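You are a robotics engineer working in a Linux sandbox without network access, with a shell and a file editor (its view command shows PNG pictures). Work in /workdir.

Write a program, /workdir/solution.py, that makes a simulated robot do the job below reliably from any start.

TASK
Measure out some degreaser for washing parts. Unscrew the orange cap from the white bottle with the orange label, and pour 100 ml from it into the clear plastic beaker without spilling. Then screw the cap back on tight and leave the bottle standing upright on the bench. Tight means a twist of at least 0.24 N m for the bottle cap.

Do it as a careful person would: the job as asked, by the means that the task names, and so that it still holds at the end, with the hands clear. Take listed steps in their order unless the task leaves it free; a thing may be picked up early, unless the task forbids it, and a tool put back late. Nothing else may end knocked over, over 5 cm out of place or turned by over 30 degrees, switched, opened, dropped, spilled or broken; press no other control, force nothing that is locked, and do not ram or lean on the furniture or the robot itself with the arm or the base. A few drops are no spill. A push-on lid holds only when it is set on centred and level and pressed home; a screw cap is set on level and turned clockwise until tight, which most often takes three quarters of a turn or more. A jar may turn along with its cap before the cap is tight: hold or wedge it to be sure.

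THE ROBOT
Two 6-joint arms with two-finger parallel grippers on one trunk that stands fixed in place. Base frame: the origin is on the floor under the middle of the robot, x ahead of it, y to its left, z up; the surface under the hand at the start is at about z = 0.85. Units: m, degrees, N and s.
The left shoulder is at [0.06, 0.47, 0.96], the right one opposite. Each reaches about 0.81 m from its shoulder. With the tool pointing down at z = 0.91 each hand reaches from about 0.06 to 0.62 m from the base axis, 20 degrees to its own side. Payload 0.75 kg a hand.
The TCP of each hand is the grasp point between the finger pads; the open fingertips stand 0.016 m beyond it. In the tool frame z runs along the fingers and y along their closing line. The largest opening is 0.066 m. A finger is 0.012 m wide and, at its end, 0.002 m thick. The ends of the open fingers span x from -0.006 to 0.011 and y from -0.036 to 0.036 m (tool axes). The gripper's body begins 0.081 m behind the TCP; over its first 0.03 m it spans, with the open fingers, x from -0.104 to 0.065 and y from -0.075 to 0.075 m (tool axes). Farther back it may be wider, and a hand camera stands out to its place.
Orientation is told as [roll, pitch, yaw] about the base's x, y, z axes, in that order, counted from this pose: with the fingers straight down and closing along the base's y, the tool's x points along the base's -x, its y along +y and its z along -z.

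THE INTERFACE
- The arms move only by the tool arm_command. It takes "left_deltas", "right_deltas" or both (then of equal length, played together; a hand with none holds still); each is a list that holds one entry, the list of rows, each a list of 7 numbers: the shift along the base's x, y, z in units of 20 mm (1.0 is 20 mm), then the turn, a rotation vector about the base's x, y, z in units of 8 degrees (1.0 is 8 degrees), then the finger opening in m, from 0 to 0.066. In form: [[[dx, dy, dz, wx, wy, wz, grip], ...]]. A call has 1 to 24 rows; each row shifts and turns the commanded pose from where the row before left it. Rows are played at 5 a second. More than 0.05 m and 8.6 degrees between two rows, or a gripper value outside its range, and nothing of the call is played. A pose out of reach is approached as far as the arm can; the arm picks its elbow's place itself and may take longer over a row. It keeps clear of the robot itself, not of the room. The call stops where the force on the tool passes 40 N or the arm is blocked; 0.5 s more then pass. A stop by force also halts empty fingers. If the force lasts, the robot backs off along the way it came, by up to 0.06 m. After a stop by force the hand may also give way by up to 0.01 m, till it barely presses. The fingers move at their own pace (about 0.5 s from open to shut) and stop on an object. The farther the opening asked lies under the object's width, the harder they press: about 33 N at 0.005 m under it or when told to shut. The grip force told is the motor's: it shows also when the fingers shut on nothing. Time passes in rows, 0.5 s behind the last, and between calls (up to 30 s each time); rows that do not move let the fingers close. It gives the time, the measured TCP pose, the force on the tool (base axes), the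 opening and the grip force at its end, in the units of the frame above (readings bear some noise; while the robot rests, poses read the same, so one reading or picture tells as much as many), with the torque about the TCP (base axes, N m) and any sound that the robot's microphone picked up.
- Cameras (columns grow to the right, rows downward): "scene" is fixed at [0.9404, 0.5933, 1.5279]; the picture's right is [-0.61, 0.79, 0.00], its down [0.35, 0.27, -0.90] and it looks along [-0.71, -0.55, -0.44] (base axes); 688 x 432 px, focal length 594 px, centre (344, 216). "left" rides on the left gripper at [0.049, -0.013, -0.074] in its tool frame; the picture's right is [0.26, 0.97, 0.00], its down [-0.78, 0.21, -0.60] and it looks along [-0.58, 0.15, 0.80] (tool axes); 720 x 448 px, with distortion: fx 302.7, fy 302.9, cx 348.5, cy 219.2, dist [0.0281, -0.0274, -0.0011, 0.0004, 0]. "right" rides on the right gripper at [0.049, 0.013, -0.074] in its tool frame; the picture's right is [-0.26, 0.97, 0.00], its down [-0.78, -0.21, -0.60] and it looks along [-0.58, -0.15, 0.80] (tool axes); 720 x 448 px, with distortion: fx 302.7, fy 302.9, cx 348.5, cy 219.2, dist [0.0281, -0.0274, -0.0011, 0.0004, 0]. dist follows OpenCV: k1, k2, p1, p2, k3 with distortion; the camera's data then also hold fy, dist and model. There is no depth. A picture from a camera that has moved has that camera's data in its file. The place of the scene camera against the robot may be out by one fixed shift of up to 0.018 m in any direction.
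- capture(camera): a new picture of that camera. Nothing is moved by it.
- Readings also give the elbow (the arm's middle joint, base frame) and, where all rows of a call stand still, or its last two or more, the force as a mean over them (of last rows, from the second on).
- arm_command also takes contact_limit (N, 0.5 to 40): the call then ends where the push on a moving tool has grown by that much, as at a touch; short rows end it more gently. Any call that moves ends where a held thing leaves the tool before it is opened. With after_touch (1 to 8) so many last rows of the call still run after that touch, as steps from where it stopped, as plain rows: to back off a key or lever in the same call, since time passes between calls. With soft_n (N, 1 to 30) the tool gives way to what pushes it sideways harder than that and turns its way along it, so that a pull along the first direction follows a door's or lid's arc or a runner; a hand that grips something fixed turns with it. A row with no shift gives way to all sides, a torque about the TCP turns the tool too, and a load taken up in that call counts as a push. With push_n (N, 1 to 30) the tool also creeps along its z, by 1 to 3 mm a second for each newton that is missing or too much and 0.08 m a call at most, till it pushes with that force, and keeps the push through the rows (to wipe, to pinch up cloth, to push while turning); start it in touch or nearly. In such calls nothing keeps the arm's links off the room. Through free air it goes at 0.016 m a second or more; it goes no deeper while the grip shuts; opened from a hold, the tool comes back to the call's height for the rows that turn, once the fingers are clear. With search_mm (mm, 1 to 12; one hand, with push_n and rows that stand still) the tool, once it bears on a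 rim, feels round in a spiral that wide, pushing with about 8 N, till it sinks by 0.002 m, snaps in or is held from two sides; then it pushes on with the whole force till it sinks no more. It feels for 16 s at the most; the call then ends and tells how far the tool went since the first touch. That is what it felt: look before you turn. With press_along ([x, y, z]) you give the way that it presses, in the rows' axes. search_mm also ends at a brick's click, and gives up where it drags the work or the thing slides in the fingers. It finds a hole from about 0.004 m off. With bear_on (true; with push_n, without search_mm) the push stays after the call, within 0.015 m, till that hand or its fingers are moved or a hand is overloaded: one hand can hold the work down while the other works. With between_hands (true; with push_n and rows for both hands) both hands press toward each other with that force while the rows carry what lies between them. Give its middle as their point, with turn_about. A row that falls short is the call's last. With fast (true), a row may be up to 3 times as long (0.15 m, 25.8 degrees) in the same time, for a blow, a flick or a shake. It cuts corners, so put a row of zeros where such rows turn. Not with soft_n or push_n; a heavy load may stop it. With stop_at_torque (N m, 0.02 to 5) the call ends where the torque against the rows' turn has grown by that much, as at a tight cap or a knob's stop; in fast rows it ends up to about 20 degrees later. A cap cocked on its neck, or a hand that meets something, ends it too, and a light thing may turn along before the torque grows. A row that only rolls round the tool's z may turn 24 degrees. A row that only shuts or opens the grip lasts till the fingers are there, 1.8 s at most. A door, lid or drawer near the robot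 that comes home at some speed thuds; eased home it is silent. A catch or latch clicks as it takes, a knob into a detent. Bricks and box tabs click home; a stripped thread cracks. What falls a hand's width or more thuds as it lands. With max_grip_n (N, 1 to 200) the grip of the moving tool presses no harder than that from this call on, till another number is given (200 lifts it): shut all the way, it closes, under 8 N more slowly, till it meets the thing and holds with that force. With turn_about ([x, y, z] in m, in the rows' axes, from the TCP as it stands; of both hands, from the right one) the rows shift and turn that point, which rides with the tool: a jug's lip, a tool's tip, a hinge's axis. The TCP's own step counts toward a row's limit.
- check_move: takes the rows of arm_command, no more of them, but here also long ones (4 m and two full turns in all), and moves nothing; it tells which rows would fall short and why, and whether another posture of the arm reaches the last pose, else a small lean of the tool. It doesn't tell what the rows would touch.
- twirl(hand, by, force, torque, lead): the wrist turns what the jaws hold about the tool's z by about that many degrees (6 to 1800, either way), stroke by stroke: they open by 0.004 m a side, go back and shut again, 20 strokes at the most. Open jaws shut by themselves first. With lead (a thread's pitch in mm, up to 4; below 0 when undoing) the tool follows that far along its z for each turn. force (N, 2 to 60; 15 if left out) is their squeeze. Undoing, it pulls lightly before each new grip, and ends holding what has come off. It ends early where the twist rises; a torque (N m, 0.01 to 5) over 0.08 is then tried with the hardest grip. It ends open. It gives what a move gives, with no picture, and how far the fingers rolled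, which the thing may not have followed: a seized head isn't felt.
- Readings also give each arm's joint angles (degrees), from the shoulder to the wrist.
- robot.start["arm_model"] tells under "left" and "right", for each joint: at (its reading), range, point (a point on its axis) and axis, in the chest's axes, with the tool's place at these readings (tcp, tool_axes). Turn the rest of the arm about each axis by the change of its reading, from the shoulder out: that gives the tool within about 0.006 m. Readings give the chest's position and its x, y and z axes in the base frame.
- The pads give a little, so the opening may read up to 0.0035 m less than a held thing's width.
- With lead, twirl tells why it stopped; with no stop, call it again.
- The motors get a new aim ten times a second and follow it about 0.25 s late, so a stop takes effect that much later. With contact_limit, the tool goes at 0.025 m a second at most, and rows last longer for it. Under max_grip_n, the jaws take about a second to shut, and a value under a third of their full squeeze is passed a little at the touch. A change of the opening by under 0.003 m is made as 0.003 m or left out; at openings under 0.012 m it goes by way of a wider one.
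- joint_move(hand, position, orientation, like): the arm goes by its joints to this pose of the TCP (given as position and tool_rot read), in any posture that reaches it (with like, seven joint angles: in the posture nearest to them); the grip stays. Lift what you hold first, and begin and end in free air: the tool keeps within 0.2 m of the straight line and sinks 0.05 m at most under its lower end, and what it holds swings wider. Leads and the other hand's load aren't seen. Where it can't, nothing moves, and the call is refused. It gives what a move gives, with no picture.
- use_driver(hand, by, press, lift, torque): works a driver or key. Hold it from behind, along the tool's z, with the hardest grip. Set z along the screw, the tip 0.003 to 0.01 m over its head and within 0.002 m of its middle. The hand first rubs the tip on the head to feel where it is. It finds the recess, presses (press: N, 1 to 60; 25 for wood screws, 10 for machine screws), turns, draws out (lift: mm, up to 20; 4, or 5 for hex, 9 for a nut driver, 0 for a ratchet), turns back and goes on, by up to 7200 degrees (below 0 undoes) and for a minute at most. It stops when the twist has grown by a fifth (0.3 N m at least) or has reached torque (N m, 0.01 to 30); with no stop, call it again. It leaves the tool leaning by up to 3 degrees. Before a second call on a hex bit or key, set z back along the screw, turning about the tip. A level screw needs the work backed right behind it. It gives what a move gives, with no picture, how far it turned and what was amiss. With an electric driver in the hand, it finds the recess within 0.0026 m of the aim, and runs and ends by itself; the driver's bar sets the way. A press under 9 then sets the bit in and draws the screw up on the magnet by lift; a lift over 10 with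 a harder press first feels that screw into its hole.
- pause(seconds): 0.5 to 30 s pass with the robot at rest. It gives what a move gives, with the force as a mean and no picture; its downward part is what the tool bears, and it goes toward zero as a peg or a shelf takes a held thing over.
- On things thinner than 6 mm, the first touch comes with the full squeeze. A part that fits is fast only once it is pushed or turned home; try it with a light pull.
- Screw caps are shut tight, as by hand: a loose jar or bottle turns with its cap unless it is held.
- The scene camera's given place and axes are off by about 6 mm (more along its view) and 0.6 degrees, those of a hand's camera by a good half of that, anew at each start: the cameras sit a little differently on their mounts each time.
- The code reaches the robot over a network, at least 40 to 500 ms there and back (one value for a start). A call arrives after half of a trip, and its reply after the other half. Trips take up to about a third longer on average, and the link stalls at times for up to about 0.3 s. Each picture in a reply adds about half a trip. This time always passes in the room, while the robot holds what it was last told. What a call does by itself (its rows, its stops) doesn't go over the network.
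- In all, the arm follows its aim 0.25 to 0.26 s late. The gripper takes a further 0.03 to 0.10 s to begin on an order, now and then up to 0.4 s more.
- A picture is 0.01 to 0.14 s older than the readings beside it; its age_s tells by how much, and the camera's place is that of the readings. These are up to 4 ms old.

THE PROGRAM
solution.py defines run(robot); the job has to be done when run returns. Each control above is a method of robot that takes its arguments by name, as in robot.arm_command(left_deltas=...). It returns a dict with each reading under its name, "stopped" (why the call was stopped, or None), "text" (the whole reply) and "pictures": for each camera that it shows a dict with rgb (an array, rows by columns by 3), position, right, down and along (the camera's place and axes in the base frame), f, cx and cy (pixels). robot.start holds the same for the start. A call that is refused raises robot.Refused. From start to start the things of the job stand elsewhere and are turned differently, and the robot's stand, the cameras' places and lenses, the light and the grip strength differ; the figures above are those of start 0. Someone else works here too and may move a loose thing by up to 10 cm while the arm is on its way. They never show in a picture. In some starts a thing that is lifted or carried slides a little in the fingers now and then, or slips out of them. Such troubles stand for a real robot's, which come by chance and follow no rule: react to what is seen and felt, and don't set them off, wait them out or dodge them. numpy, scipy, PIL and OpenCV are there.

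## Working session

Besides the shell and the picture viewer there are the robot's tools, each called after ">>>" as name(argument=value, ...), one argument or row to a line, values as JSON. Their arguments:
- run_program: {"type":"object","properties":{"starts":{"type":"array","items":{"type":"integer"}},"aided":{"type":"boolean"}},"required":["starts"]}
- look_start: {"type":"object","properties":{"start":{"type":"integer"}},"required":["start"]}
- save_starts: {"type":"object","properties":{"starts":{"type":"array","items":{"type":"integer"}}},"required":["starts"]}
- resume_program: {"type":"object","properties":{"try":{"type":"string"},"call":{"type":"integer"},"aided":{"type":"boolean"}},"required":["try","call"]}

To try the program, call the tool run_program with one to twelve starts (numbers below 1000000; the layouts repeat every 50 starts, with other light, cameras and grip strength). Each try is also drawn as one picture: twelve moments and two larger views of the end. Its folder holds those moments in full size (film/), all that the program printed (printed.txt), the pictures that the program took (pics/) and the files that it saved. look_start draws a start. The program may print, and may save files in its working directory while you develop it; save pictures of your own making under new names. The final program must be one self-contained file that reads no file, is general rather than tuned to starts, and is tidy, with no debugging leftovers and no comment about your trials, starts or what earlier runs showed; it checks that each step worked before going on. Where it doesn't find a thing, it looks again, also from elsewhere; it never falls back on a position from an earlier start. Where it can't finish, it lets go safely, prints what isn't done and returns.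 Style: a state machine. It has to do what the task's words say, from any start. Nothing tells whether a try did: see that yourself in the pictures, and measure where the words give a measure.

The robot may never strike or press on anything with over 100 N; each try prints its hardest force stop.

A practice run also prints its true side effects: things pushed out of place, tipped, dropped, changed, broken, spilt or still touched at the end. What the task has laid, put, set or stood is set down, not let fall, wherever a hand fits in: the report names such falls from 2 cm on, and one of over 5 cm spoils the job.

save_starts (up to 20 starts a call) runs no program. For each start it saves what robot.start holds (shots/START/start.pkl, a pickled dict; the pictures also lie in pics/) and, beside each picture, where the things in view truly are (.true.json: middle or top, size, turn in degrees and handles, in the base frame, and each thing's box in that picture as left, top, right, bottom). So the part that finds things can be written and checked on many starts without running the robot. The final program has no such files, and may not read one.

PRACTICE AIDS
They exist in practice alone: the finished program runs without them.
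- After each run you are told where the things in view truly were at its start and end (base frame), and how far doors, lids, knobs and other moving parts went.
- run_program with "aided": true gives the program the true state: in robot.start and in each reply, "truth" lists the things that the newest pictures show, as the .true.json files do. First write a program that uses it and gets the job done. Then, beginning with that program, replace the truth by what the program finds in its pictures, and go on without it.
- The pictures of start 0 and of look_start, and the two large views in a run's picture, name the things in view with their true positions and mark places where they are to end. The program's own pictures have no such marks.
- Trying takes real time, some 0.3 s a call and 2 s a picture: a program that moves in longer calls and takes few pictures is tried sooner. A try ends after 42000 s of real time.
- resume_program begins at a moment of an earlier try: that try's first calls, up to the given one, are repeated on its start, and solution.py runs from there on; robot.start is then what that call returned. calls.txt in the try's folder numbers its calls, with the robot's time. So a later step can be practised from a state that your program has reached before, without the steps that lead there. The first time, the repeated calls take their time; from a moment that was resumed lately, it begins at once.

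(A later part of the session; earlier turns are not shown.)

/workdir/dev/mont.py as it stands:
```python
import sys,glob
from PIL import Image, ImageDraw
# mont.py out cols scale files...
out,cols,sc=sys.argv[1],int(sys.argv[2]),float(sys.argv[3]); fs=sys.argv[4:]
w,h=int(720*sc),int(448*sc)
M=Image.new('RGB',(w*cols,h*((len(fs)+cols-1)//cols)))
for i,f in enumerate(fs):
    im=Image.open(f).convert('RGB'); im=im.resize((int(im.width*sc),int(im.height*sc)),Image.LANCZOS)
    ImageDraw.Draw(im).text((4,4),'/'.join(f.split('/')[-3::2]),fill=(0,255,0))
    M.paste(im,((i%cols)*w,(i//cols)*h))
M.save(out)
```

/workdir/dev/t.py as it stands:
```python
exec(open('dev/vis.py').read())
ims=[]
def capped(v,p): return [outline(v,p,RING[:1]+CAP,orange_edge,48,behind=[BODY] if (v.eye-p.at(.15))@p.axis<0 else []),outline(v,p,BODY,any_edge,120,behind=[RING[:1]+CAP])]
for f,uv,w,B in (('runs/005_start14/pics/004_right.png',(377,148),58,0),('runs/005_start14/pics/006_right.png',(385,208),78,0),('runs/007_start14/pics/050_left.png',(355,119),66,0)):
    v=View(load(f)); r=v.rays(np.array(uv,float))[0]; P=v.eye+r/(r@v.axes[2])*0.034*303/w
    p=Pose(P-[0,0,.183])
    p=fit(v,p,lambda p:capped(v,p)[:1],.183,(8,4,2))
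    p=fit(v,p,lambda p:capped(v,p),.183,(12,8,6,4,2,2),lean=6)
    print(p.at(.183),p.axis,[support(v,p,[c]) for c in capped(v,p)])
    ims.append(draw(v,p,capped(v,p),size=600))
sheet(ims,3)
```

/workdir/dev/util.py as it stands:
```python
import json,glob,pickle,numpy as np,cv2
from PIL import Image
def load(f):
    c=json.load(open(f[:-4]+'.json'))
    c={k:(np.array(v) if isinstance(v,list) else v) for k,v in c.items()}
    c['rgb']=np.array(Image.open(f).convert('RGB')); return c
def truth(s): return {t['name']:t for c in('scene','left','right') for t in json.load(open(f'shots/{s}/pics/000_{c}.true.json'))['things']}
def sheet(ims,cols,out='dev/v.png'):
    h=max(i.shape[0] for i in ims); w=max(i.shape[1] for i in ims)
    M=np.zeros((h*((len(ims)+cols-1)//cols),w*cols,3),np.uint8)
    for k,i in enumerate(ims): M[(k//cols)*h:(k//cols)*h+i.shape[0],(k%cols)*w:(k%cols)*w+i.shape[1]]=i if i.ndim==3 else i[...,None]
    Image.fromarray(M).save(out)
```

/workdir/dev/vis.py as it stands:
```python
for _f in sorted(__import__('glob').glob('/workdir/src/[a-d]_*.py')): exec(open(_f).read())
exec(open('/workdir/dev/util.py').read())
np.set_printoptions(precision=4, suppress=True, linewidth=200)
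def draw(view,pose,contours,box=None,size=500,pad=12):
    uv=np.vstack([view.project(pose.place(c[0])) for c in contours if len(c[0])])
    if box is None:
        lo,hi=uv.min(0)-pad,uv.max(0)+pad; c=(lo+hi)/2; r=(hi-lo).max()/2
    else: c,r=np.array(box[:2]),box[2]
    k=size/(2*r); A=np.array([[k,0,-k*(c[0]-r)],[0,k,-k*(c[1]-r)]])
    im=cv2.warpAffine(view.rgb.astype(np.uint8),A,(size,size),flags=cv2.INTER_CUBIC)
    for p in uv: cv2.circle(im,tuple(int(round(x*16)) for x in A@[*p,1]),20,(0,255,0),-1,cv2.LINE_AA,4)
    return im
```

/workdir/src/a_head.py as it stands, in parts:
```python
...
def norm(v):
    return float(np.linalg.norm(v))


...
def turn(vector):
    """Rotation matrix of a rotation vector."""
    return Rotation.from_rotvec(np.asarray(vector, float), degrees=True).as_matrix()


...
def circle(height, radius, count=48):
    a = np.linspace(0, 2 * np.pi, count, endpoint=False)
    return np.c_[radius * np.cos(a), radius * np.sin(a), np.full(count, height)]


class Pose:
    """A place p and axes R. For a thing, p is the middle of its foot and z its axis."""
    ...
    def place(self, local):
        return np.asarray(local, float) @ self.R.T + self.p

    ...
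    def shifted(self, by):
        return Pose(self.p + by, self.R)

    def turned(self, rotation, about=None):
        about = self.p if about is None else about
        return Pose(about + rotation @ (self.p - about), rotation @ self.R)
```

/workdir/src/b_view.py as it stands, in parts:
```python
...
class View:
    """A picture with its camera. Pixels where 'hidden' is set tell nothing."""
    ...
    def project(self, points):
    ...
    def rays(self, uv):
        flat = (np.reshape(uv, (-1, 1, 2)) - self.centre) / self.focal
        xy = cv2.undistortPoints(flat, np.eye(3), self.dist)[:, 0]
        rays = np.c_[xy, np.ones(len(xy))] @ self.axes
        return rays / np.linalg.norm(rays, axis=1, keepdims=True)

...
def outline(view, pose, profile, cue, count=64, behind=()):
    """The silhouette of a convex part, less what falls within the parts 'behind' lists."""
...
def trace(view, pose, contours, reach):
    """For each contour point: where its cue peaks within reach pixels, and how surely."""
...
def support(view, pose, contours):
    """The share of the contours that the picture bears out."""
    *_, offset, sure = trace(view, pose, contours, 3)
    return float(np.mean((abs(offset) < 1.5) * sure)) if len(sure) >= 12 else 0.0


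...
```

```bash
cd /workdir && python dev/t.py && cat dev/e1.py dev/vol.py && ls runs/013_start14 runs/013_start14/pics | head -80
```

```text
[0.4542 0.1326 1.0288] [-0.0417 -0.0138  0.999 ] [1.0, 0.5]
[0.4543 0.1312 1.0282] [-0.0203 -0.0481  0.9986] [1.0, 0.184365630021383]
[0.3905 0.1318 1.0306] [-0.1009 -0.0934  0.9905] [0.8150725774466991, 0.5300007468842446]
def unit(a): return np.array([math.cos(math.radians(a)),math.sin(math.radians(a)),0])
K=np.array([0.499,-0.142,0.895])
m=np.array([-0.085,0,0.005])
az=math.degrees(math.atan2(K[1]+.47,K[0]-.06))-12; d=unit(az+90)
def pose(th):
    h=np.interp(th,[0,20,35,45,55,65,75,90],[.21,.18,.15,.13,.11,.085,.065,.055]); back=np.interp(th,[0,20,35,45],[.08,.05,.03,.01])
    R=tool(az,0,-th)
    lip=m+[0,-0.014,0]
    return np.array([K[0],K[1],0.94+h])-back*d-R@lip,R
def run(robot):
    b=Bot(robot)
    for th in (20,35,50,60,70):
        goto(b,'right',*pose(th),step=0.01,turn=3,n=2); b.show('right',f'tilt{th}'); extra(b.last)
    b.snap('left'); b.snap('scene'); tb(b)
    for th in range(72,87,2):
        b.move('right',*pose(th),step=0.01,turn=1); b.show('right',f'tilt{th}'); extra(b.last)
        b.snap('left'); t=things(b.last)['degreaser bottle']; print(t['centre'],t['tilt'])
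    for i in range(3):
        robot.pause(seconds=2); b.snap('left')
    b.snap('right'); b.snap('scene')
    b.move('right',*pose(70),step=0.01,turn=4)
    b.snap('left'); print(things(b.last)['wash beaker'])
import numpy as np
s=np.linspace(0,.188,377); r=np.interp(s,[0,.002,.0021,.135,.168,.188],[0,0,.033,.033,.013,.013])
def V(th,head=0):
    t=np.radians(th)
    # liquid where z*cos - x*sin <= level ; x toward the low side
    lev=.188*np.cos(t)-.013*np.sin(t)+head
    x0=np.clip((s*np.cos(t)-lev)/np.sin(t)/np.maximum(r,1e-9),-1,1)
    return np.trapezoid(r*r*(np.arccos(x0)-x0*np.sqrt(1-x0*x0)),s)*1e6
for th in (10,30,40,50,55,60,65,70,72,74,76,78,80,82,84,86,88,90,95): print(th,round(V(th)),round(V(th,.002)))
runs/013_start14:
calls.txt
film
film.png
pics
printed.txt
solution.py

runs/013_start14/pics:
118_left.json
118_left.png
119_scene.json
119_scene.png
121_left.json
121_left.png
123_left.json
123_left.png
125_left.json
125_left.png
127_left.json
127_left.png
129_left.json
129_left.png
132_left.json
132_left.png
134_left.json
134_left.png
136_left.json
136_left.png
138_left.json
138_left.png
141_left.json
141_left.png
143_left.json
143_left.png
144_right.json
144_right.png
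145_scene.json
145_scene.png
147_left.json
147_left.png
```

View /workdir/dev/v.png

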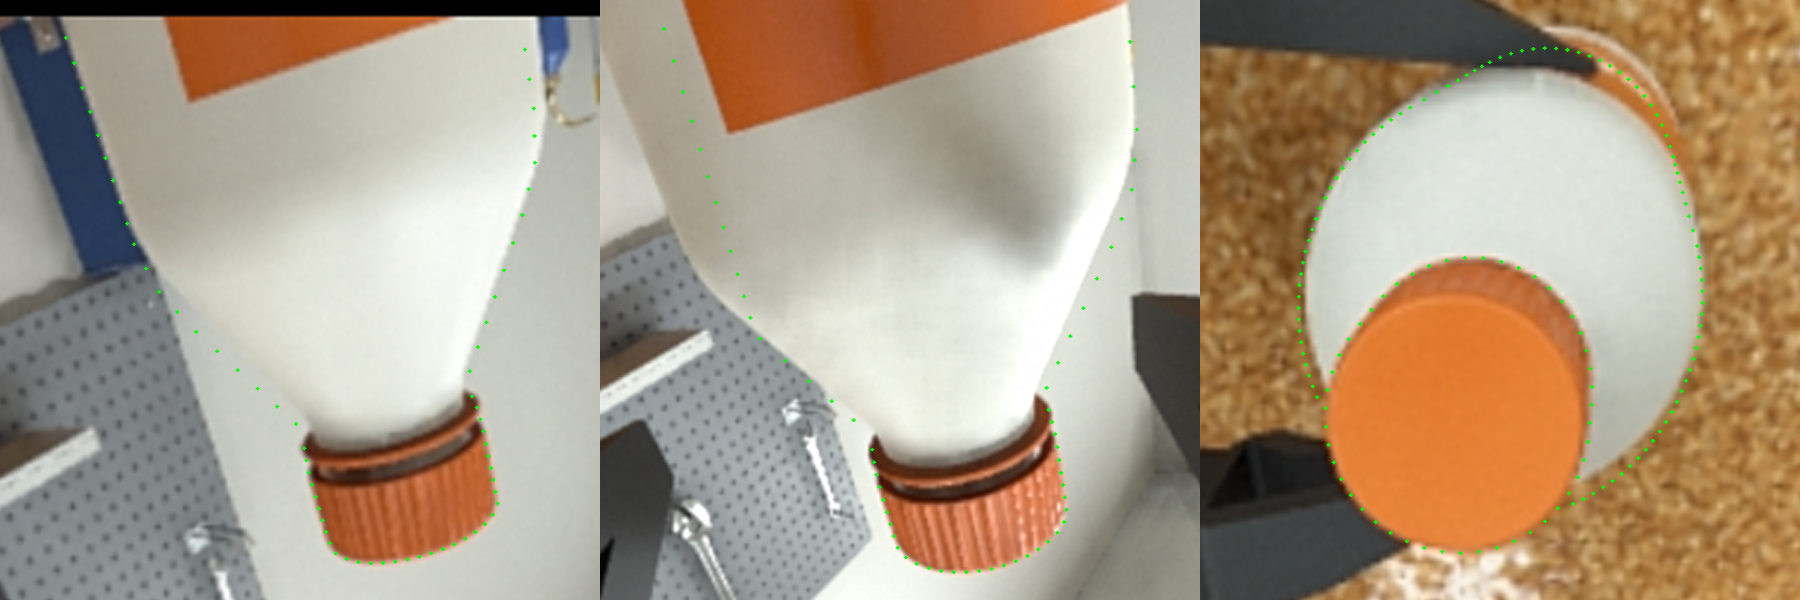

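View /workdir/start0/pics/000_scene.png

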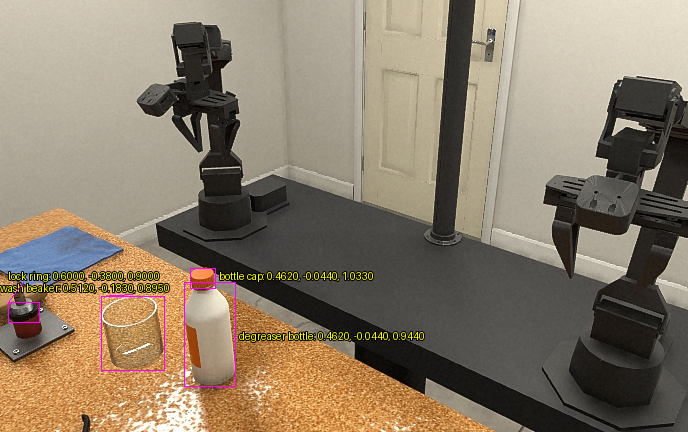

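```bash
cd /workdir && cut -c1-170 runs/011_start14/calls.txt | head -100; for r in 007 008 009 010; do echo == $r; ls runs/${r}_start14/pics/*.png | xargs -n1 basename | tr '\n' ' '; done
```

```text
1 3.6 s joint_move
2 4.7 s arm_command
3 4.9 s capture
4 5.4 s capture
5 6.7 s arm_command
6 6.9 s capture
7 8.6 s arm_command
8 9.5 s arm_command
9 10.4 s arm_command
10 10.7 s capture
11 11.8 s arm_command
12 12.7 s arm_command
13 12.9 s capture
14 14.0 s arm_command
15 14.9 s arm_command
16 15.2 s capture
17 16.2 s arm_command
18 17.2 s arm_command
19 17.4 s capture
20 18.5 s arm_command
21 19.4 s arm_command
22 19.7 s capture
23 20.0 s capture
24 21.9 s arm_command
25 22.1 s capture
26 24.6 s arm_command
27 27.2 s arm_command
28 28.4 s arm_command
29 29.3 s arm_command
30 30.3 s arm_command
31 30.5 s capture
32 31.8 s arm_command
33 32.9 s arm_command
34 34.0 s arm_command
35 35.1 s arm_command
36 36.3 s arm_command
37 37.5 s arm_command
38 37.7 s capture
39 39.9 s arm_command
40 41.0 s arm_command
41 41.2 s capture
42 41.6 s capture
43 42.9 s arm_command
44 43.9 s arm_command
45 44.8 s arm_command
46 45.8 s arm_command
47 47.3 s arm_command
48 49.5 s arm_command
49 51.1 s arm_command
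50 51.3 s capture
51 52.4 s arm_command
52 53.5 s arm_command
53 53.7 s capture
54 55.2 s arm_command
55 56.1 s arm_command
56 56.4 s capture
57 56.8 s capture
58 58.6 s arm_command
59 58.9 s capture
60 59.2 s capture
61 110.4 s twirl
62 111.6 s arm_command
63 115.7 s arm_command
64 117.5 s arm_command
65 119.2 s arm_command
66 119.5 s capture
67 121.2 s arm_command
68 121.4 s capture
69 123.1 s arm_command
70 123.3 s capture
71 124.5 s arm_command
72 125.7 s arm_command
73 125.9 s capture
74 126.3 s capture
75 128.1 s arm_command
76 131.0 s arm_command
77 132.6 s arm_command
78 138.1 s arm_command
79 140.6 s arm_command
80 141.9 s arm_command
81 145.4 s arm_command
82 146.4 s arm_command
83 146.7 s capture
84 149.6 s arm_command
85 150.5 s arm_command
86 152.5 s arm_command
87 153.7 s arm_command
88 155.8 s arm_command
89 156.9 s arm_command
90 158.1 s arm_command
91 159.2 s arm_command
92 159.5 s capture
93 159.8 s capture
94 160.2 s capture
== 007
039_scene.png 047_scene.png 050_left.png 051_right.png 057_left.png 058_right.png 059_scene.png == 008
063_scene.png 066_left.png 069_left.png 071_right.png 073_left.png 074_right.png 077_left.png 078_right.png 079_scene.png == 009
083_right.png 085_right.png 087_right.png 090_right.png 091_left.png == 010
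093_left.png 094_right.png 103_scene.png 
```

```bash
cd /workdir && for r in 007 008 009; do echo == $r; sed -n '/^def tb/,$p' runs/${r}_start14/solution.py | tail -n +4 | cut -c1-220; cut -c1-260 runs/${r}_start14/printed.txt | tail -22; done
```

```text
== 007
def run(robot):
    b=Bot(robot)
    W=np.array([0.38,0.14,0])
    az=math.degrees(math.atan2(W[1]+.47,W[0]-.06))
    R=tool(az,3)
    goto(b,'right',W+[0,0,0.975],R,step=0.01); b.show('right','W'); extra(b.last)
    b.snap('scene'); tb(b)
    p,R=b.cmd['right']
    for i in range(1,7):
        b.move('right',p-[0,0,0.01*i],step=0.005); b.show('right','dn')
    b.snap('scene'); T=tb(b)
    C=np.array(T['bottle cap']['centre'])
    RL=tool(-45,90)
    goto(b,'left',C+[0,0,0.08],RL); b.show('left','above'); extra(b.last)
    b.snap('left'); b.snap('right')
    goto(b,'left',C+[0,0,0.035],RL); b.show('left','above'); extra(b.last)
    b.snap('left'); b.snap('right'); b.snap('scene')
W t=30.3 right p=[0.3788 0.1391 0.9839] err_mm=[-1.2 -0.9  8.9] rerr=[ 0.8 -0.3 -0. ] F=[-2.0, -3.7, -1.4] T=[-0.38, 0.13, 0.09] w=0.0637 gf=33.1 q=[62.4, 39.3, 0.0, 83.6, 0.1, -30.7, 0.0] stop=None
   truth [('degreaser bottle', [0.386, 0.137, 0.975], 4, -103.0), ('bottle cap', [0.383, 0.132, 1.065], 4, -103.0), ('wash beaker', [0.499, -0.142, 0.895], 0, -118.0)]
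dn t=31.8 right p=[0.3797 0.1393 0.9801] err_mm=[-0.3 -0.7 15.1] rerr=[ 1.3 -0.5 -0.1] F=[0.1, -2.1, 1.8] T=[-0.42, 0.16, 0.04] w=0.0637 gf=33.0 q=[62.3, 40.0, 0.0, 83.6, 0.2, -31.9, 0.0] stop=None
dn t=32.9 right p=[0.3799 0.1395 0.9706] err_mm=[-0.1 -0.5 15.6] rerr=[ 1.3 -0.5 -0.1] F=[-0.8, -1.6, 2.3] T=[-0.41, 0.21, 0.03] w=0.0637 gf=32.8 q=[62.3, 41.1, 0.0, 83.6, 0.1, -33.1, 0.0] stop=None
dn t=34.0 right p=[0.3801 0.1392 0.9615] err_mm=[ 0.1 -0.8 16.5] rerr=[ 1.5 -0.6 -0.1] F=[1.0, 1.8, 3.0] T=[-0.44, 0.18, 0.09] w=0.0637 gf=32.9 q=[62.3, 42.2, 0.0, 83.7, 0.2, -34.4, -0.1] stop=None
dn t=35.1 right p=[0.3801 0.1392 0.9547] err_mm=[ 0.1 -0.8 19.7] rerr=[ 1.8 -0.8 -0.2] F=[-0.1, 0.7, 3.6] T=[-0.5, 0.23, 0.04] w=0.0637 gf=32.6 q=[62.3, 43.1, 0.0, 83.8, 0.2, -35.7, 0.0] stop=None
dn t=36.3 right p=[0.3802 0.1392 0.9546] err_mm=[ 0.2 -0.8 29.6] rerr=[ 2.7 -1.2 -0.2] F=[-5.3, -10.8, 8.9] T=[-0.57, 0.22, 0.11] w=0.0637 gf=32.6 q=[62.3, 43.5, 0.0, 83.8, 0.2, -37.2, 0.0] stop=None
dn t=37.5 right p=[0.3804 0.1393 0.9544] err_mm=[ 0.4 -0.7 39.4] rerr=[ 3.7 -1.7 -0.1] F=[-4.7, -9.1, 10.8] T=[-0.43, 0.26, 0.01] w=0.0637 gf=32.9 q=[62.3, 44.1, 0.0, 83.7, 0.2, -38.7, 0.0] stop=None
   truth [('degreaser bottle', [0.387, 0.137, 0.946], 5, -104.0), ('bottle cap', [0.384, 0.13, 1.035], 5, -104.0), ('wash beaker', [0.499, -0.142, 0.895], 0, -118.0)]
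above t=41.0 left p=[0.3853 0.1302 1.1157] err_mm=[1.3 0.2 0.7] rerr=[ 0.1  0.3 -0.2] F=[-18.2, 18.7, -16.9] T=[-0.29, -0.18, -0.01] w=0.066 gf=0.0 q=[46.2, 28.9, 0.0, 37.2, 0.1, 114.2, 1.0] stop=None
above t=45.8 left p=[0.3828 0.1315 1.073 ] err_mm=[-1.2  1.5  3. ] rerr=[ 0.1 -0.2 -0.2] F=[-6.0, 5.9, -10.3] T=[-0.16, -0.35, 0.06] w=0.066 gf=0.1 q=[46.5, 23.4, 0.0, 54.9, -0.2, 101.7, 1.2] stop=None
== 008
def run(robot):
    b=Bot(robot)
    pl,RL=b.pose('left')
    off=pl+RL@[-0.004,0.003,0.037]-np.array([0.385,0.131,1.043]); print('off',off)
    p,R=b.cmd['right']
    b.move('right',p+[0,0,0.035],step=0.01); b.show('right','up')
    b.move('right',grip=0.066,hold=2); b.show('right','open')
    b.move('right',grip=0.0,hold=3); b.show('right','shut')
    b.snap('scene'); T=tb(b)
    C=np.array(T['bottle cap']['centre'])+off
    goto(b,'left',C+[0,0,0.035],RL); b.show('left','above'); extra(b.last)
    b.snap('left')
    goto(b,'left',C+[0,0,0.008],RL,step=0.01); b.show('left','at'); extra(b.last)
    b.snap('left'); b.snap('right')
    b.move('left',grip=0.0,hold=3); b.show('left','shut');b.show('right','shut')
    b.snap('left'); b.snap('right'); tb(b)
    for i in range(3):
        b.last=robot.twirl(hand='left',by=-360,force=40,lead=-3); b.show('left','twirl'); extra(b.last)
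        b.snap('left'); b.snap('right'); tb(b)
        if b.last['left_grip_force']>5: break
    b.snap('scene')
off [ 0.0027 -0.0003 -0.007 ]
up t=47.3 right p=[0.3808 0.14   0.9529] err_mm=[  0.    0.5 -36.2] rerr=[-2.7  1.3  0.1] F=[6.2, 13.1, -7.3] T=[0.35, -0.19, -0.02] w=0.0637 gf=32.4 q=[62.3, 43.2, 0.0, 83.4, 0.2, -34.7, -0.1] stop=None
open t=49.5 right p=[0.3808 0.14   0.953 ] err_mm=[  0.    0.5 -36.1] rerr=[-2.8  1.3  0.1] F=[-2.0, -2.7, -0.1] T=[0.14, 0.0, -0.05] w=0.066 gf=0.0 q=[62.3, 43.1, 0.0, 83.4, 0.1, -34.6, -0.1] stop=None
shut t=51.1 right p=[0.3807 0.1401 0.953 ] err_mm=[ -0.1   0.6 -36.1] rerr=[-2.8  1.2  0.2] F=[-2.1, -2.1, 0.0] T=[0.14, 0.03, -0.06] w=0.0637 gf=32.8 q=[62.3, 43.1, 0.0, 83.4, 0.1, -34.6, -0.1] stop=None
   truth [('degreaser bottle', [0.389, 0.14, 0.944], 0, -104.0), ('bottle cap', [0.389, 0.14, 1.034], 0, -104.0), ('wash beaker', [0.499, -0.142, 0.895], 0, -118.0)]
above t=53.5 left p=[0.3913 0.1401 1.0614] err_mm=[-0.4  0.4 -0.6] rerr=[ 0.1  0.1 -0. ] F=[-0.4, 0.0, -6.3] T=[-0.14, -0.33, 0.04] w=0.066 gf=0.1 q=[44.9, 22.9, 0.0, 57.9, -0.2, 99.3, -0.3] stop=None
at t=56.1 left p=[0.3918 0.1399 1.0347] err_mm=[ 0.1  0.2 -0.3] rerr=[-0.2 -0.1 -0. ] F=[16.5, -18.6, 7.0] T=[0.29, 0.22, 0.04] w=0.066 gf=0.0 q=[44.9, 22.0, 0.0, 64.4, -0.1, 93.3, -0.3] stop=None
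shut t=58.6 left p=[0.3914 0.1398 1.0348] err_mm=[-0.3  0.1 -0.2] rerr=[-0.3  0.  -0. ] F=[13.2, -14.7, 4.6] T=[0.33, 0.15, 0.04] w=0.0323 gf=33.0 q=[44.9, 22.0, 0.0, 64.5, 0.0, 93.3, -0.3] stop=None
shut t=58.6 right p=[0.3806 0.1403 0.9531] err_mm=[ -0.2   0.8 -36. ] rerr=[-2.9  1.2  0.2] F=[-1.5, -2.0, 0.3] T=[0.08, 0.03, -0.1] w=0.0637 gf=33.1 q=[62.3, 43.2, 0.0, 83.3, 0.1, -34.6, -0.2] stop=None
   truth [('degreaser bottle', [0.388, 0.141, 0.944], 0, -104.0), ('bottle cap', [0.389, 0.141, 1.034], 0, -104.0), ('wash beaker', [0.499, -0.142, 0.895], 0, -118.0)]
twirl t=110.4 left p=[0.3926 0.1422 1.0354] err_mm=[0.9 2.5 0.4] rerr=[ -2.    1.8 167.3] F=[1.9, -1.9, -0.6] T=[0.04, -0.13, -0.04] w=0.0323 gf=33.2 q=[44.4, 20.6, 0.0, 66.4, 0.3, 91.3, 166.5] stop=the arm has no room for the strokes
   TEXT: fingers rolled: -128.0 | strokes: 6 | stopped: the arm has no room for the strokes
   truth [('degreaser bottle', [0.39, 0.14, 0.944], 1, -104.0), ('bottle cap', [0.392, 0.14, 1.035], 1, 32.0), ('wash beaker', [0.499, -0.142, 0.895], 0, -118.0)]
== 009
def roll(b,h,deg,dz=0,step=20,**kw):
    p,R=b.pose(h); n=math.ceil(abs(deg)/step)
    w=R[:,2]*deg/n/8; d=R[:,2]*dz/n/0.02
    b.last=b.r.arm_command(**{h+'_deltas':[[[*map(float,d),*map(float,w),b.grip[h]]]*n]},**kw); extra(b.last)
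    b.cmd[h]=b.pose(h)
def run(robot):
    b=Bot(robot)
    for k in range(2):
        b.move('left',grip=0.05,hold=1)
        roll(b,'left',b.last['left_joint angles'][6]+160); b.show('left','back')
        b.move('left',grip=0.0,hold=3); b.show('left','shut')
        for i in range(4):
            roll(b,'left',-80,-0.0007); b.show('left','roll')
            b.snap('right'); tb(b)
            p,R=b.pose('left')
            if k or i>1:
                b.move('left',p+[0,0,0.008],step=0.004); b.show('left','pull');b.snap('right'); T=tb(b)
                if T['bottle cap']['centre'][2]-T['degreaser bottle']['centre'][2]>0.096: 
                    b.snap('left'); return
                b.move('left',p,step=0.004)
back t=115.7 left p=[0.3933 0.1405 1.0306] err_mm=[0. 0. 0.] rerr=[0. 0. 0.] F=[16.0, -16.4, 6.7] T=[0.26, 0.22, 0.02] w=0.0502 gf=0.1 q=[45.1, 21.7, 0.0, 65.8, -1.1, 91.7, -159.0] stop=None
shut t=117.5 left p=[0.3927 0.14   1.0303] err_mm=[-0.6 -0.5 -0.3] rerr=[-0.1  0.  -0.6] F=[14.2, -15.1, 5.4] T=[0.45, 0.14, 0.0] w=0.0304 gf=33.0 q=[45.2, 21.6, 0.0, 65.9, -1.0, 91.6, -159.6] stop=None
roll t=119.2 left p=[0.3898 0.141  1.0348] err_mm=[0. 0. 0.] rerr=[0. 0. 0.] F=[-14.9, 14.8, -17.0] T=[-0.48, -0.52, -0.13] w=0.0307 gf=33.2 q=[46.2, 21.8, 0.0, 64.7, -3.0, 93.6, -79.2] stop=None
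   truth [('degreaser bottle', [0.386, 0.143, 0.947], 2, -103.0), ('bottle cap', [0.388, 0.143, 1.039], 2, 114.0), ('wash beaker', [0.499, -0.142, 0.895], 0, -118.0)]
roll t=121.2 left p=[0.3904 0.1422 1.0431] err_mm=[0. 0. 0.] rerr=[0. 0. 0.] F=[-13.0, 12.7, -10.9] T=[-0.31, -0.23, -0.04] w=0.0307 gf=32.9 q=[46.6, 22.7, 0.0, 61.8, -4.3, 96.7, 0.8] stop=None
   truth [('degreaser bottle', [0.386, 0.142, 0.946], 1, -103.0), ('bottle cap', [0.387, 0.144, 1.047], 1, -166.0), ('wash beaker', [0.499, -0.142, 0.895], 0, -118.0)]
roll t=123.1 left p=[0.3854 0.1392 1.0452] err_mm=[0. 0. 0.] rerr=[0. 0. 0.] F=[-12.2, 5.6, -4.3] T=[0.21, 0.13, -0.08] w=0.0307 gf=33.1 q=[47.4, 23.2, 0.0, 60.6, -4.6, 98.3, 80.8] stop=None
   truth [('degreaser bottle', [0.391, 0.139, 0.946], 5, -104.0), ('bottle cap', [0.382, 0.139, 1.05], 2, -87.0), ('wash beaker', [0.499, -0.142, 0.895], 0, -118.0)]
pull t=124.5 left p=[0.3876 0.1404 1.0526] err_mm=[ 2.2  1.2 -0.6] rerr=[ 0.3 -0.6  1. ] F=[-16.0, 14.7, -11.0] T=[-0.21, -0.24, -0.08] w=0.0307 gf=32.9 q=[47.3, 23.5, 0.0, 58.8, -5.1, 99.7, 81.6] stop=None
   truth [('degreaser bottle', [0.391, 0.139, 0.946], 5, -104.0), ('bottle cap', [0.384, 0.141, 1.057], 2, -86.0), ('wash beaker', [0.499, -0.142, 0.895], 0, -118.0)]
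```

```bash
cd /workdir && ls runs/00[3-6]*/pics/*.png | tr '\n' ' '; python - <<'E'
import json
for t in json.load(open('/workdir/shots/14/pics/000_scene.true.json'))['things']:
    if any(k in t['name'] for k in ('bottle','beaker')): print(t)
E
python dev/mont.py dev/v.png 3 0.8 runs/005_start14/pics/*_right.png runs/006_start14/pics/*_right.png runs/008_start14/pics/066_left.png runs/008_start14/pics/069_left.png runs/009_start14/pics/091_left.png runs/009_start14/pics/090_right.png
```

```text
runs/003_start3/pics/000_left.png runs/003_start3/pics/000_right.png runs/003_start3/pics/000_scene.png runs/003_start3/pics/020_scene.png runs/003_start3/pics/025_scene.png runs/003_start3/pics/026_right.png runs/003_start3/pics/028_scene.png runs/003_start3/pics/029_right.png runs/005_start14/pics/000_left.png runs/005_start14/pics/000_right.png runs/005_start14/pics/000_scene.png runs/005_start14/pics/003_scene.png runs/005_start14/pics/004_right.png runs/005_start14/pics/006_right.png runs/005_start14/pics/008_scene.png runs/005_start14/pics/009_right.png runs/006_start14/pics/013_right.png runs/006_start14/pics/016_right.png runs/006_start14/pics/019_right.png runs/006_start14/pics/023_right.png runs/006_start14/pics/026_right.png runs/006_start14/pics/027_scene.png runs/006_start14/pics/029_right.png runs/006_start14/pics/031_right.png runs/006_start14/pics/032_scene.png {'name': 'degreaser bottle', 'centre': [0.461, 0.126, 0.944], 'size': [0.068, 0.068, 0.188], 'yaw': -108.0, 'tilt': 0, 'foot_top_z': [0.85, 1.038], 'box': [427, 290, 494, 417]}
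{'name': 'wash beaker', 'centre': [0.499, -0.142, 0.895], 'size': [0.086, 0.086, 0.09], 'yaw': -118.0, 'tilt': 0, 'foot_top_z': [0.85, 0.94], 'box': [194, 329, 274, 432]}
{'name': 'bottle cap', 'centre': [0.461, 0.126, 1.033], 'size': [0.034, 0.034, 0.016], 'yaw': -108.0, 'tilt': 0, 'foot_top_z': [1.025, 1.041], 'box': [454, 269, 486, 299]}
```

View /workdir/dev/v.png

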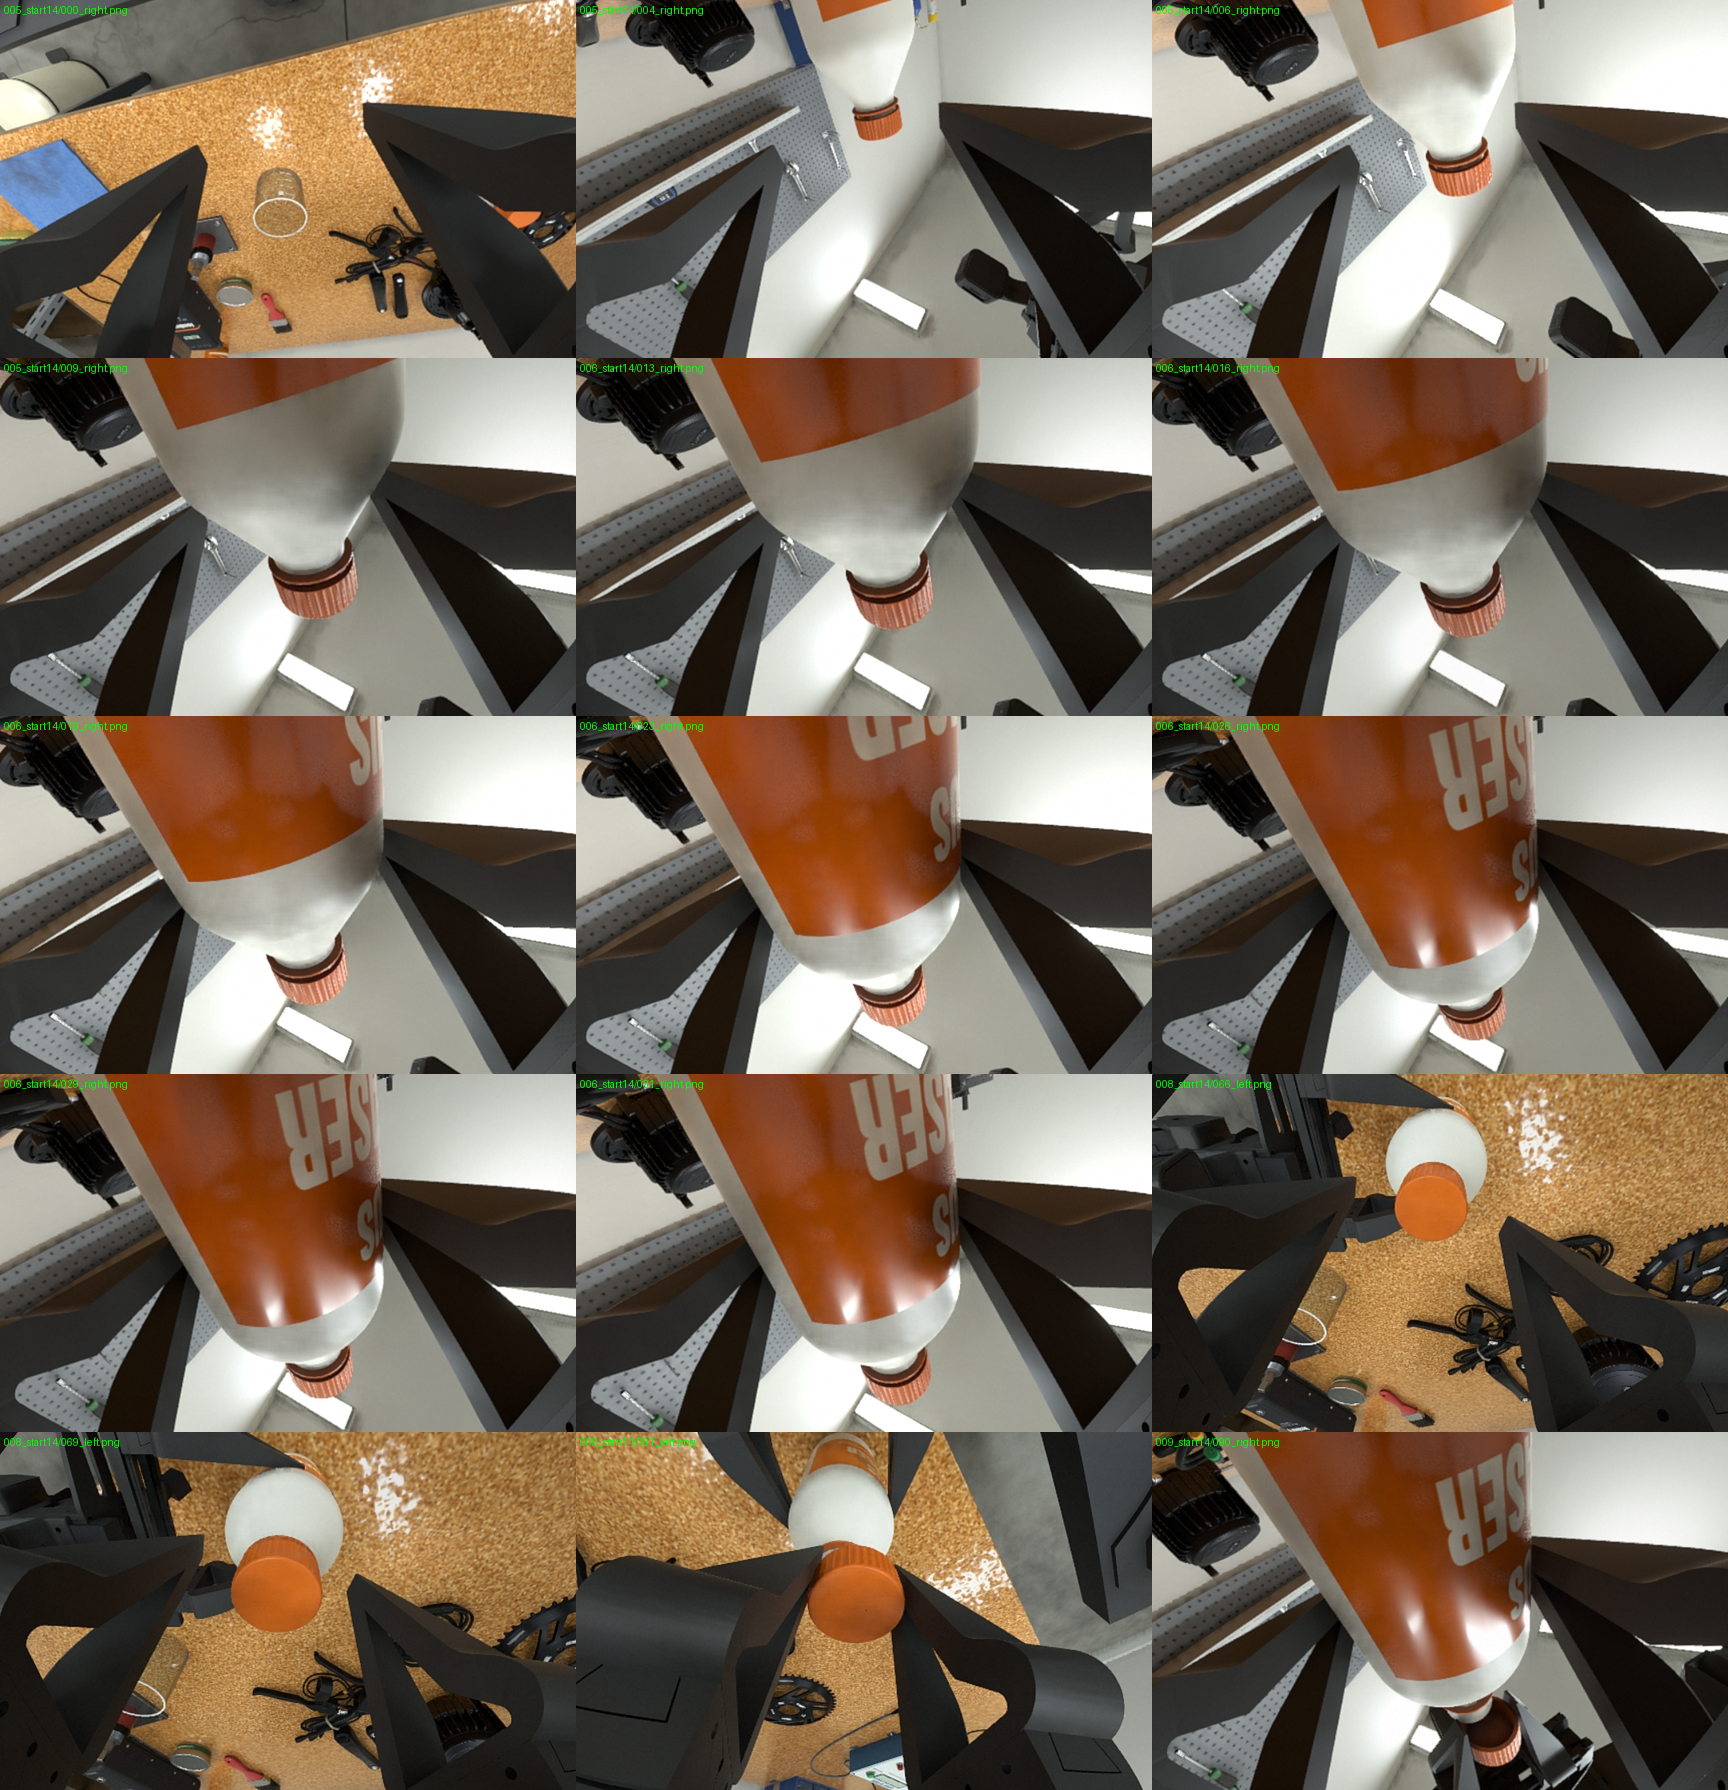

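```bash
cd /workdir && cat > dev/calb.py <<'E'
exec(open('dev/vis.py').read())
def model(x):
    r0,h1,r2,h2,rr,hr=x/1000
    return ((0,r0-.003),(.004,r0),(h1-.006,r0),(h1,r0-.001),(h2,r2)),((hr,rr),(hr+.002,rr))
def cons(v,p,x):
    B,R=model(x); top=R[:1]+CAP
    below=(v.eye-p.at(.15))@p.axis<0
    cs=[outline(v,p,top,orange_edge,60,behind=[B] if below else []),outline(v,p,B,any_edge,200,behind=[top])]
    pts,n,c=cs[1]; k=pts[:,2]<B[-1][0]-.002
    return [cs[0],(pts[k],n[k],c)]
def hidef(v,polys):
    for q in polys: cv2.fillPoly(v.hidden,[np.array(q,np.int32)],1.0)
x=np.array([33.7,135,15.5,163,16.5,170])
V=[]
for f,uv,w in (('runs/005_start14/pics/004_right.png',(377,148),58),('runs/005_start14/pics/006_right.png',(385,208),78),('runs/005_start14/pics/009_right.png',(392,283),108),('runs/006_start14/pics/013_right.png',(394,298),108),('runs/008_start14/pics/066_left.png',(348,160),90),('runs/008_start14/pics/069_left.png',(346,190),112),('runs/007_start14/pics/050_left.png',(355,119),66)):
    v=View(load(f)); r=v.rays(np.array(uv,float))[0]; P=v.eye+r/(r@v.axes[2])*0.034*303/w
    p=Pose(P-[0,0,.183])
    p=fit(v,p,lambda p:cons(v,p,x)[:1],.183,(10,8,4,2))
    best=max(((support(v,q,cons(v,q,x)[1:]),a,b,q) for a in np.arange(-8,8.1,1) for b in np.arange(-8,8.1,1) for q in [p.turned(turn([a,b,0]),p.at(.183))]),key=lambda t:t[0])
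    p=fit(v,best[3],lambda p:cons(v,p,x),.183,(4,3,2),lean=6)
    print(f,best[:3],p.at(.183),p.axis); V.append([v,p])
def poly_dist(v,p,prof,T):
    hull=cv2.convexHull(v.project(p.place(np.vstack([circle(h,r,180) for h,r in prof]))).astype(np.float32))[:,0].astype(float)
    a=hull; b=np.roll(hull,-1,0); e=b-a; n=e[:,::-1]*[1,-1]; n/=np.linalg.norm(n,axis=1,keepdims=True); n*=np.sign(((a-a.mean(0))*n).sum())
    return ((T[:,None]-a[None])*n[None]).sum(2).max(1)
for it in range(4):
    D=[]
    for v,p in V:
        cs=cons(v,p,x); D.append([trace(v,p,[c],4 if it<2 else 2.5) for c in cs])
    def mv(p,y): return p.turned(turn([y[3],y[4],0]),p.at(.183)).shifted(y[:3]/1000)
    def res(z):
        B,R=model(z[:6]); out=[(z[:6]-x)/3]
        for i,(v,p) in enumerate(V):
            q=mv(p,z[6+5*i:11+5*i])
            for prof,d in zip((R[:1]+CAP,B),D[i]):
                m=poly_dist(v,q,prof,d[2]); out.append(d[4]*np.sign(m)*np.sqrt(np.log1p(m*m)))
        return np.concatenate(out)
    z=least_squares(res,np.r_[x,np.zeros(5*len(V))],diff_step=None,x_scale=1,max_nfev=10,jac=lambda z:np.array([(res(z+.02*e)-res(z-.02*e))/.04 for e in np.eye(len(z))]).T).x
    x=z[:6]; V=[[v,mv(p,z[6+5*i:11+5*i])] for i,(v,p) in enumerate(V)]; print(x)
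for v,p in V: print(p.at(.183),p.axis,[round(support(v,p,[c]),2) for c in cons(v,p,x)])
sheet([draw(v,p,cons(v,p,x),size=480) for v,p in V],4)
E
time python dev/calb.py
```

```text
runs/005_start14/pics/004_right.png (0.6326366407321948, np.float64(-2.0), np.float64(0.0)) [0.4537 0.1318 1.0278] [-0.0008  0.0269  0.9996]
runs/005_start14/pics/006_right.png (0.44708518536450964, np.float64(1.0), np.float64(-1.0)) [0.4541 0.131  1.0279] [-0.0236 -0.0277  0.9993]
runs/005_start14/pics/009_right.png (0.4278079287386408, np.float64(1.0), np.float64(-1.0)) [0.4546 0.1309 1.0284] [-0.0223 -0.0161  0.9996]
runs/006_start14/pics/013_right.png (0.4070906381843225, np.float64(1.0), np.float64(-1.0)) [0.4545 0.1307 1.0278] [-0.0176 -0.0112  0.9998]
runs/008_start14/pics/066_left.png (0.6386390308310327, np.float64(2.0), np.float64(-2.0)) [0.3932 0.1398 1.0277] [-0.0407 -0.0438  0.9982]
runs/008_start14/pics/069_left.png (0.6319872894275346, np.float64(2.0), np.float64(-2.0)) [0.3922 0.1389 1.0277] [-0.0434 -0.0441  0.9981]
runs/007_start14/pics/050_left.png (0.7400758787989616, np.float64(7.0), np.float64(-5.0)) [0.391  0.1315 1.0292] [-0.0789 -0.1175  0.9899]
[ 33.7819 131.7583  15.5726 163.0268  16.6218 170.4767]
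[ 33.778  131.7774  15.5569 163.0181  16.6201 170.4915]
[ 33.7779 131.7774  15.5569 163.0181  16.6201 170.4915]
[ 33.7782 131.7775  15.5569 163.0181  16.6201 170.4915]
[0.4541 0.1323 1.0283] [ 0.0047 -0.003   1.    ] [0.91, 0.41]
[0.4544 0.1314 1.0278] [0.0111 0.0226 0.9997] [1.0, 0.58]
[0.4546 0.1309 1.0281] [-0.0007  0.0142  0.9999] [0.96, 0.66]
[0.455  0.1311 1.0285] [0.0021 0.0129 0.9999] [0.96, 0.6]
[0.3929 0.1399 1.0285] [-0.0441 -0.0427  0.9981] [0.99, 0.84]
[0.392  0.139  1.0282] [-0.0457 -0.0426  0.998 ] [1.0, 0.86]
[0.3907 0.1314 1.0305] [-0.0799 -0.1157  0.9901] [0.95, 0.84]
real	0m17.440s
user	0m19.197s
sys	0m0.208s
```

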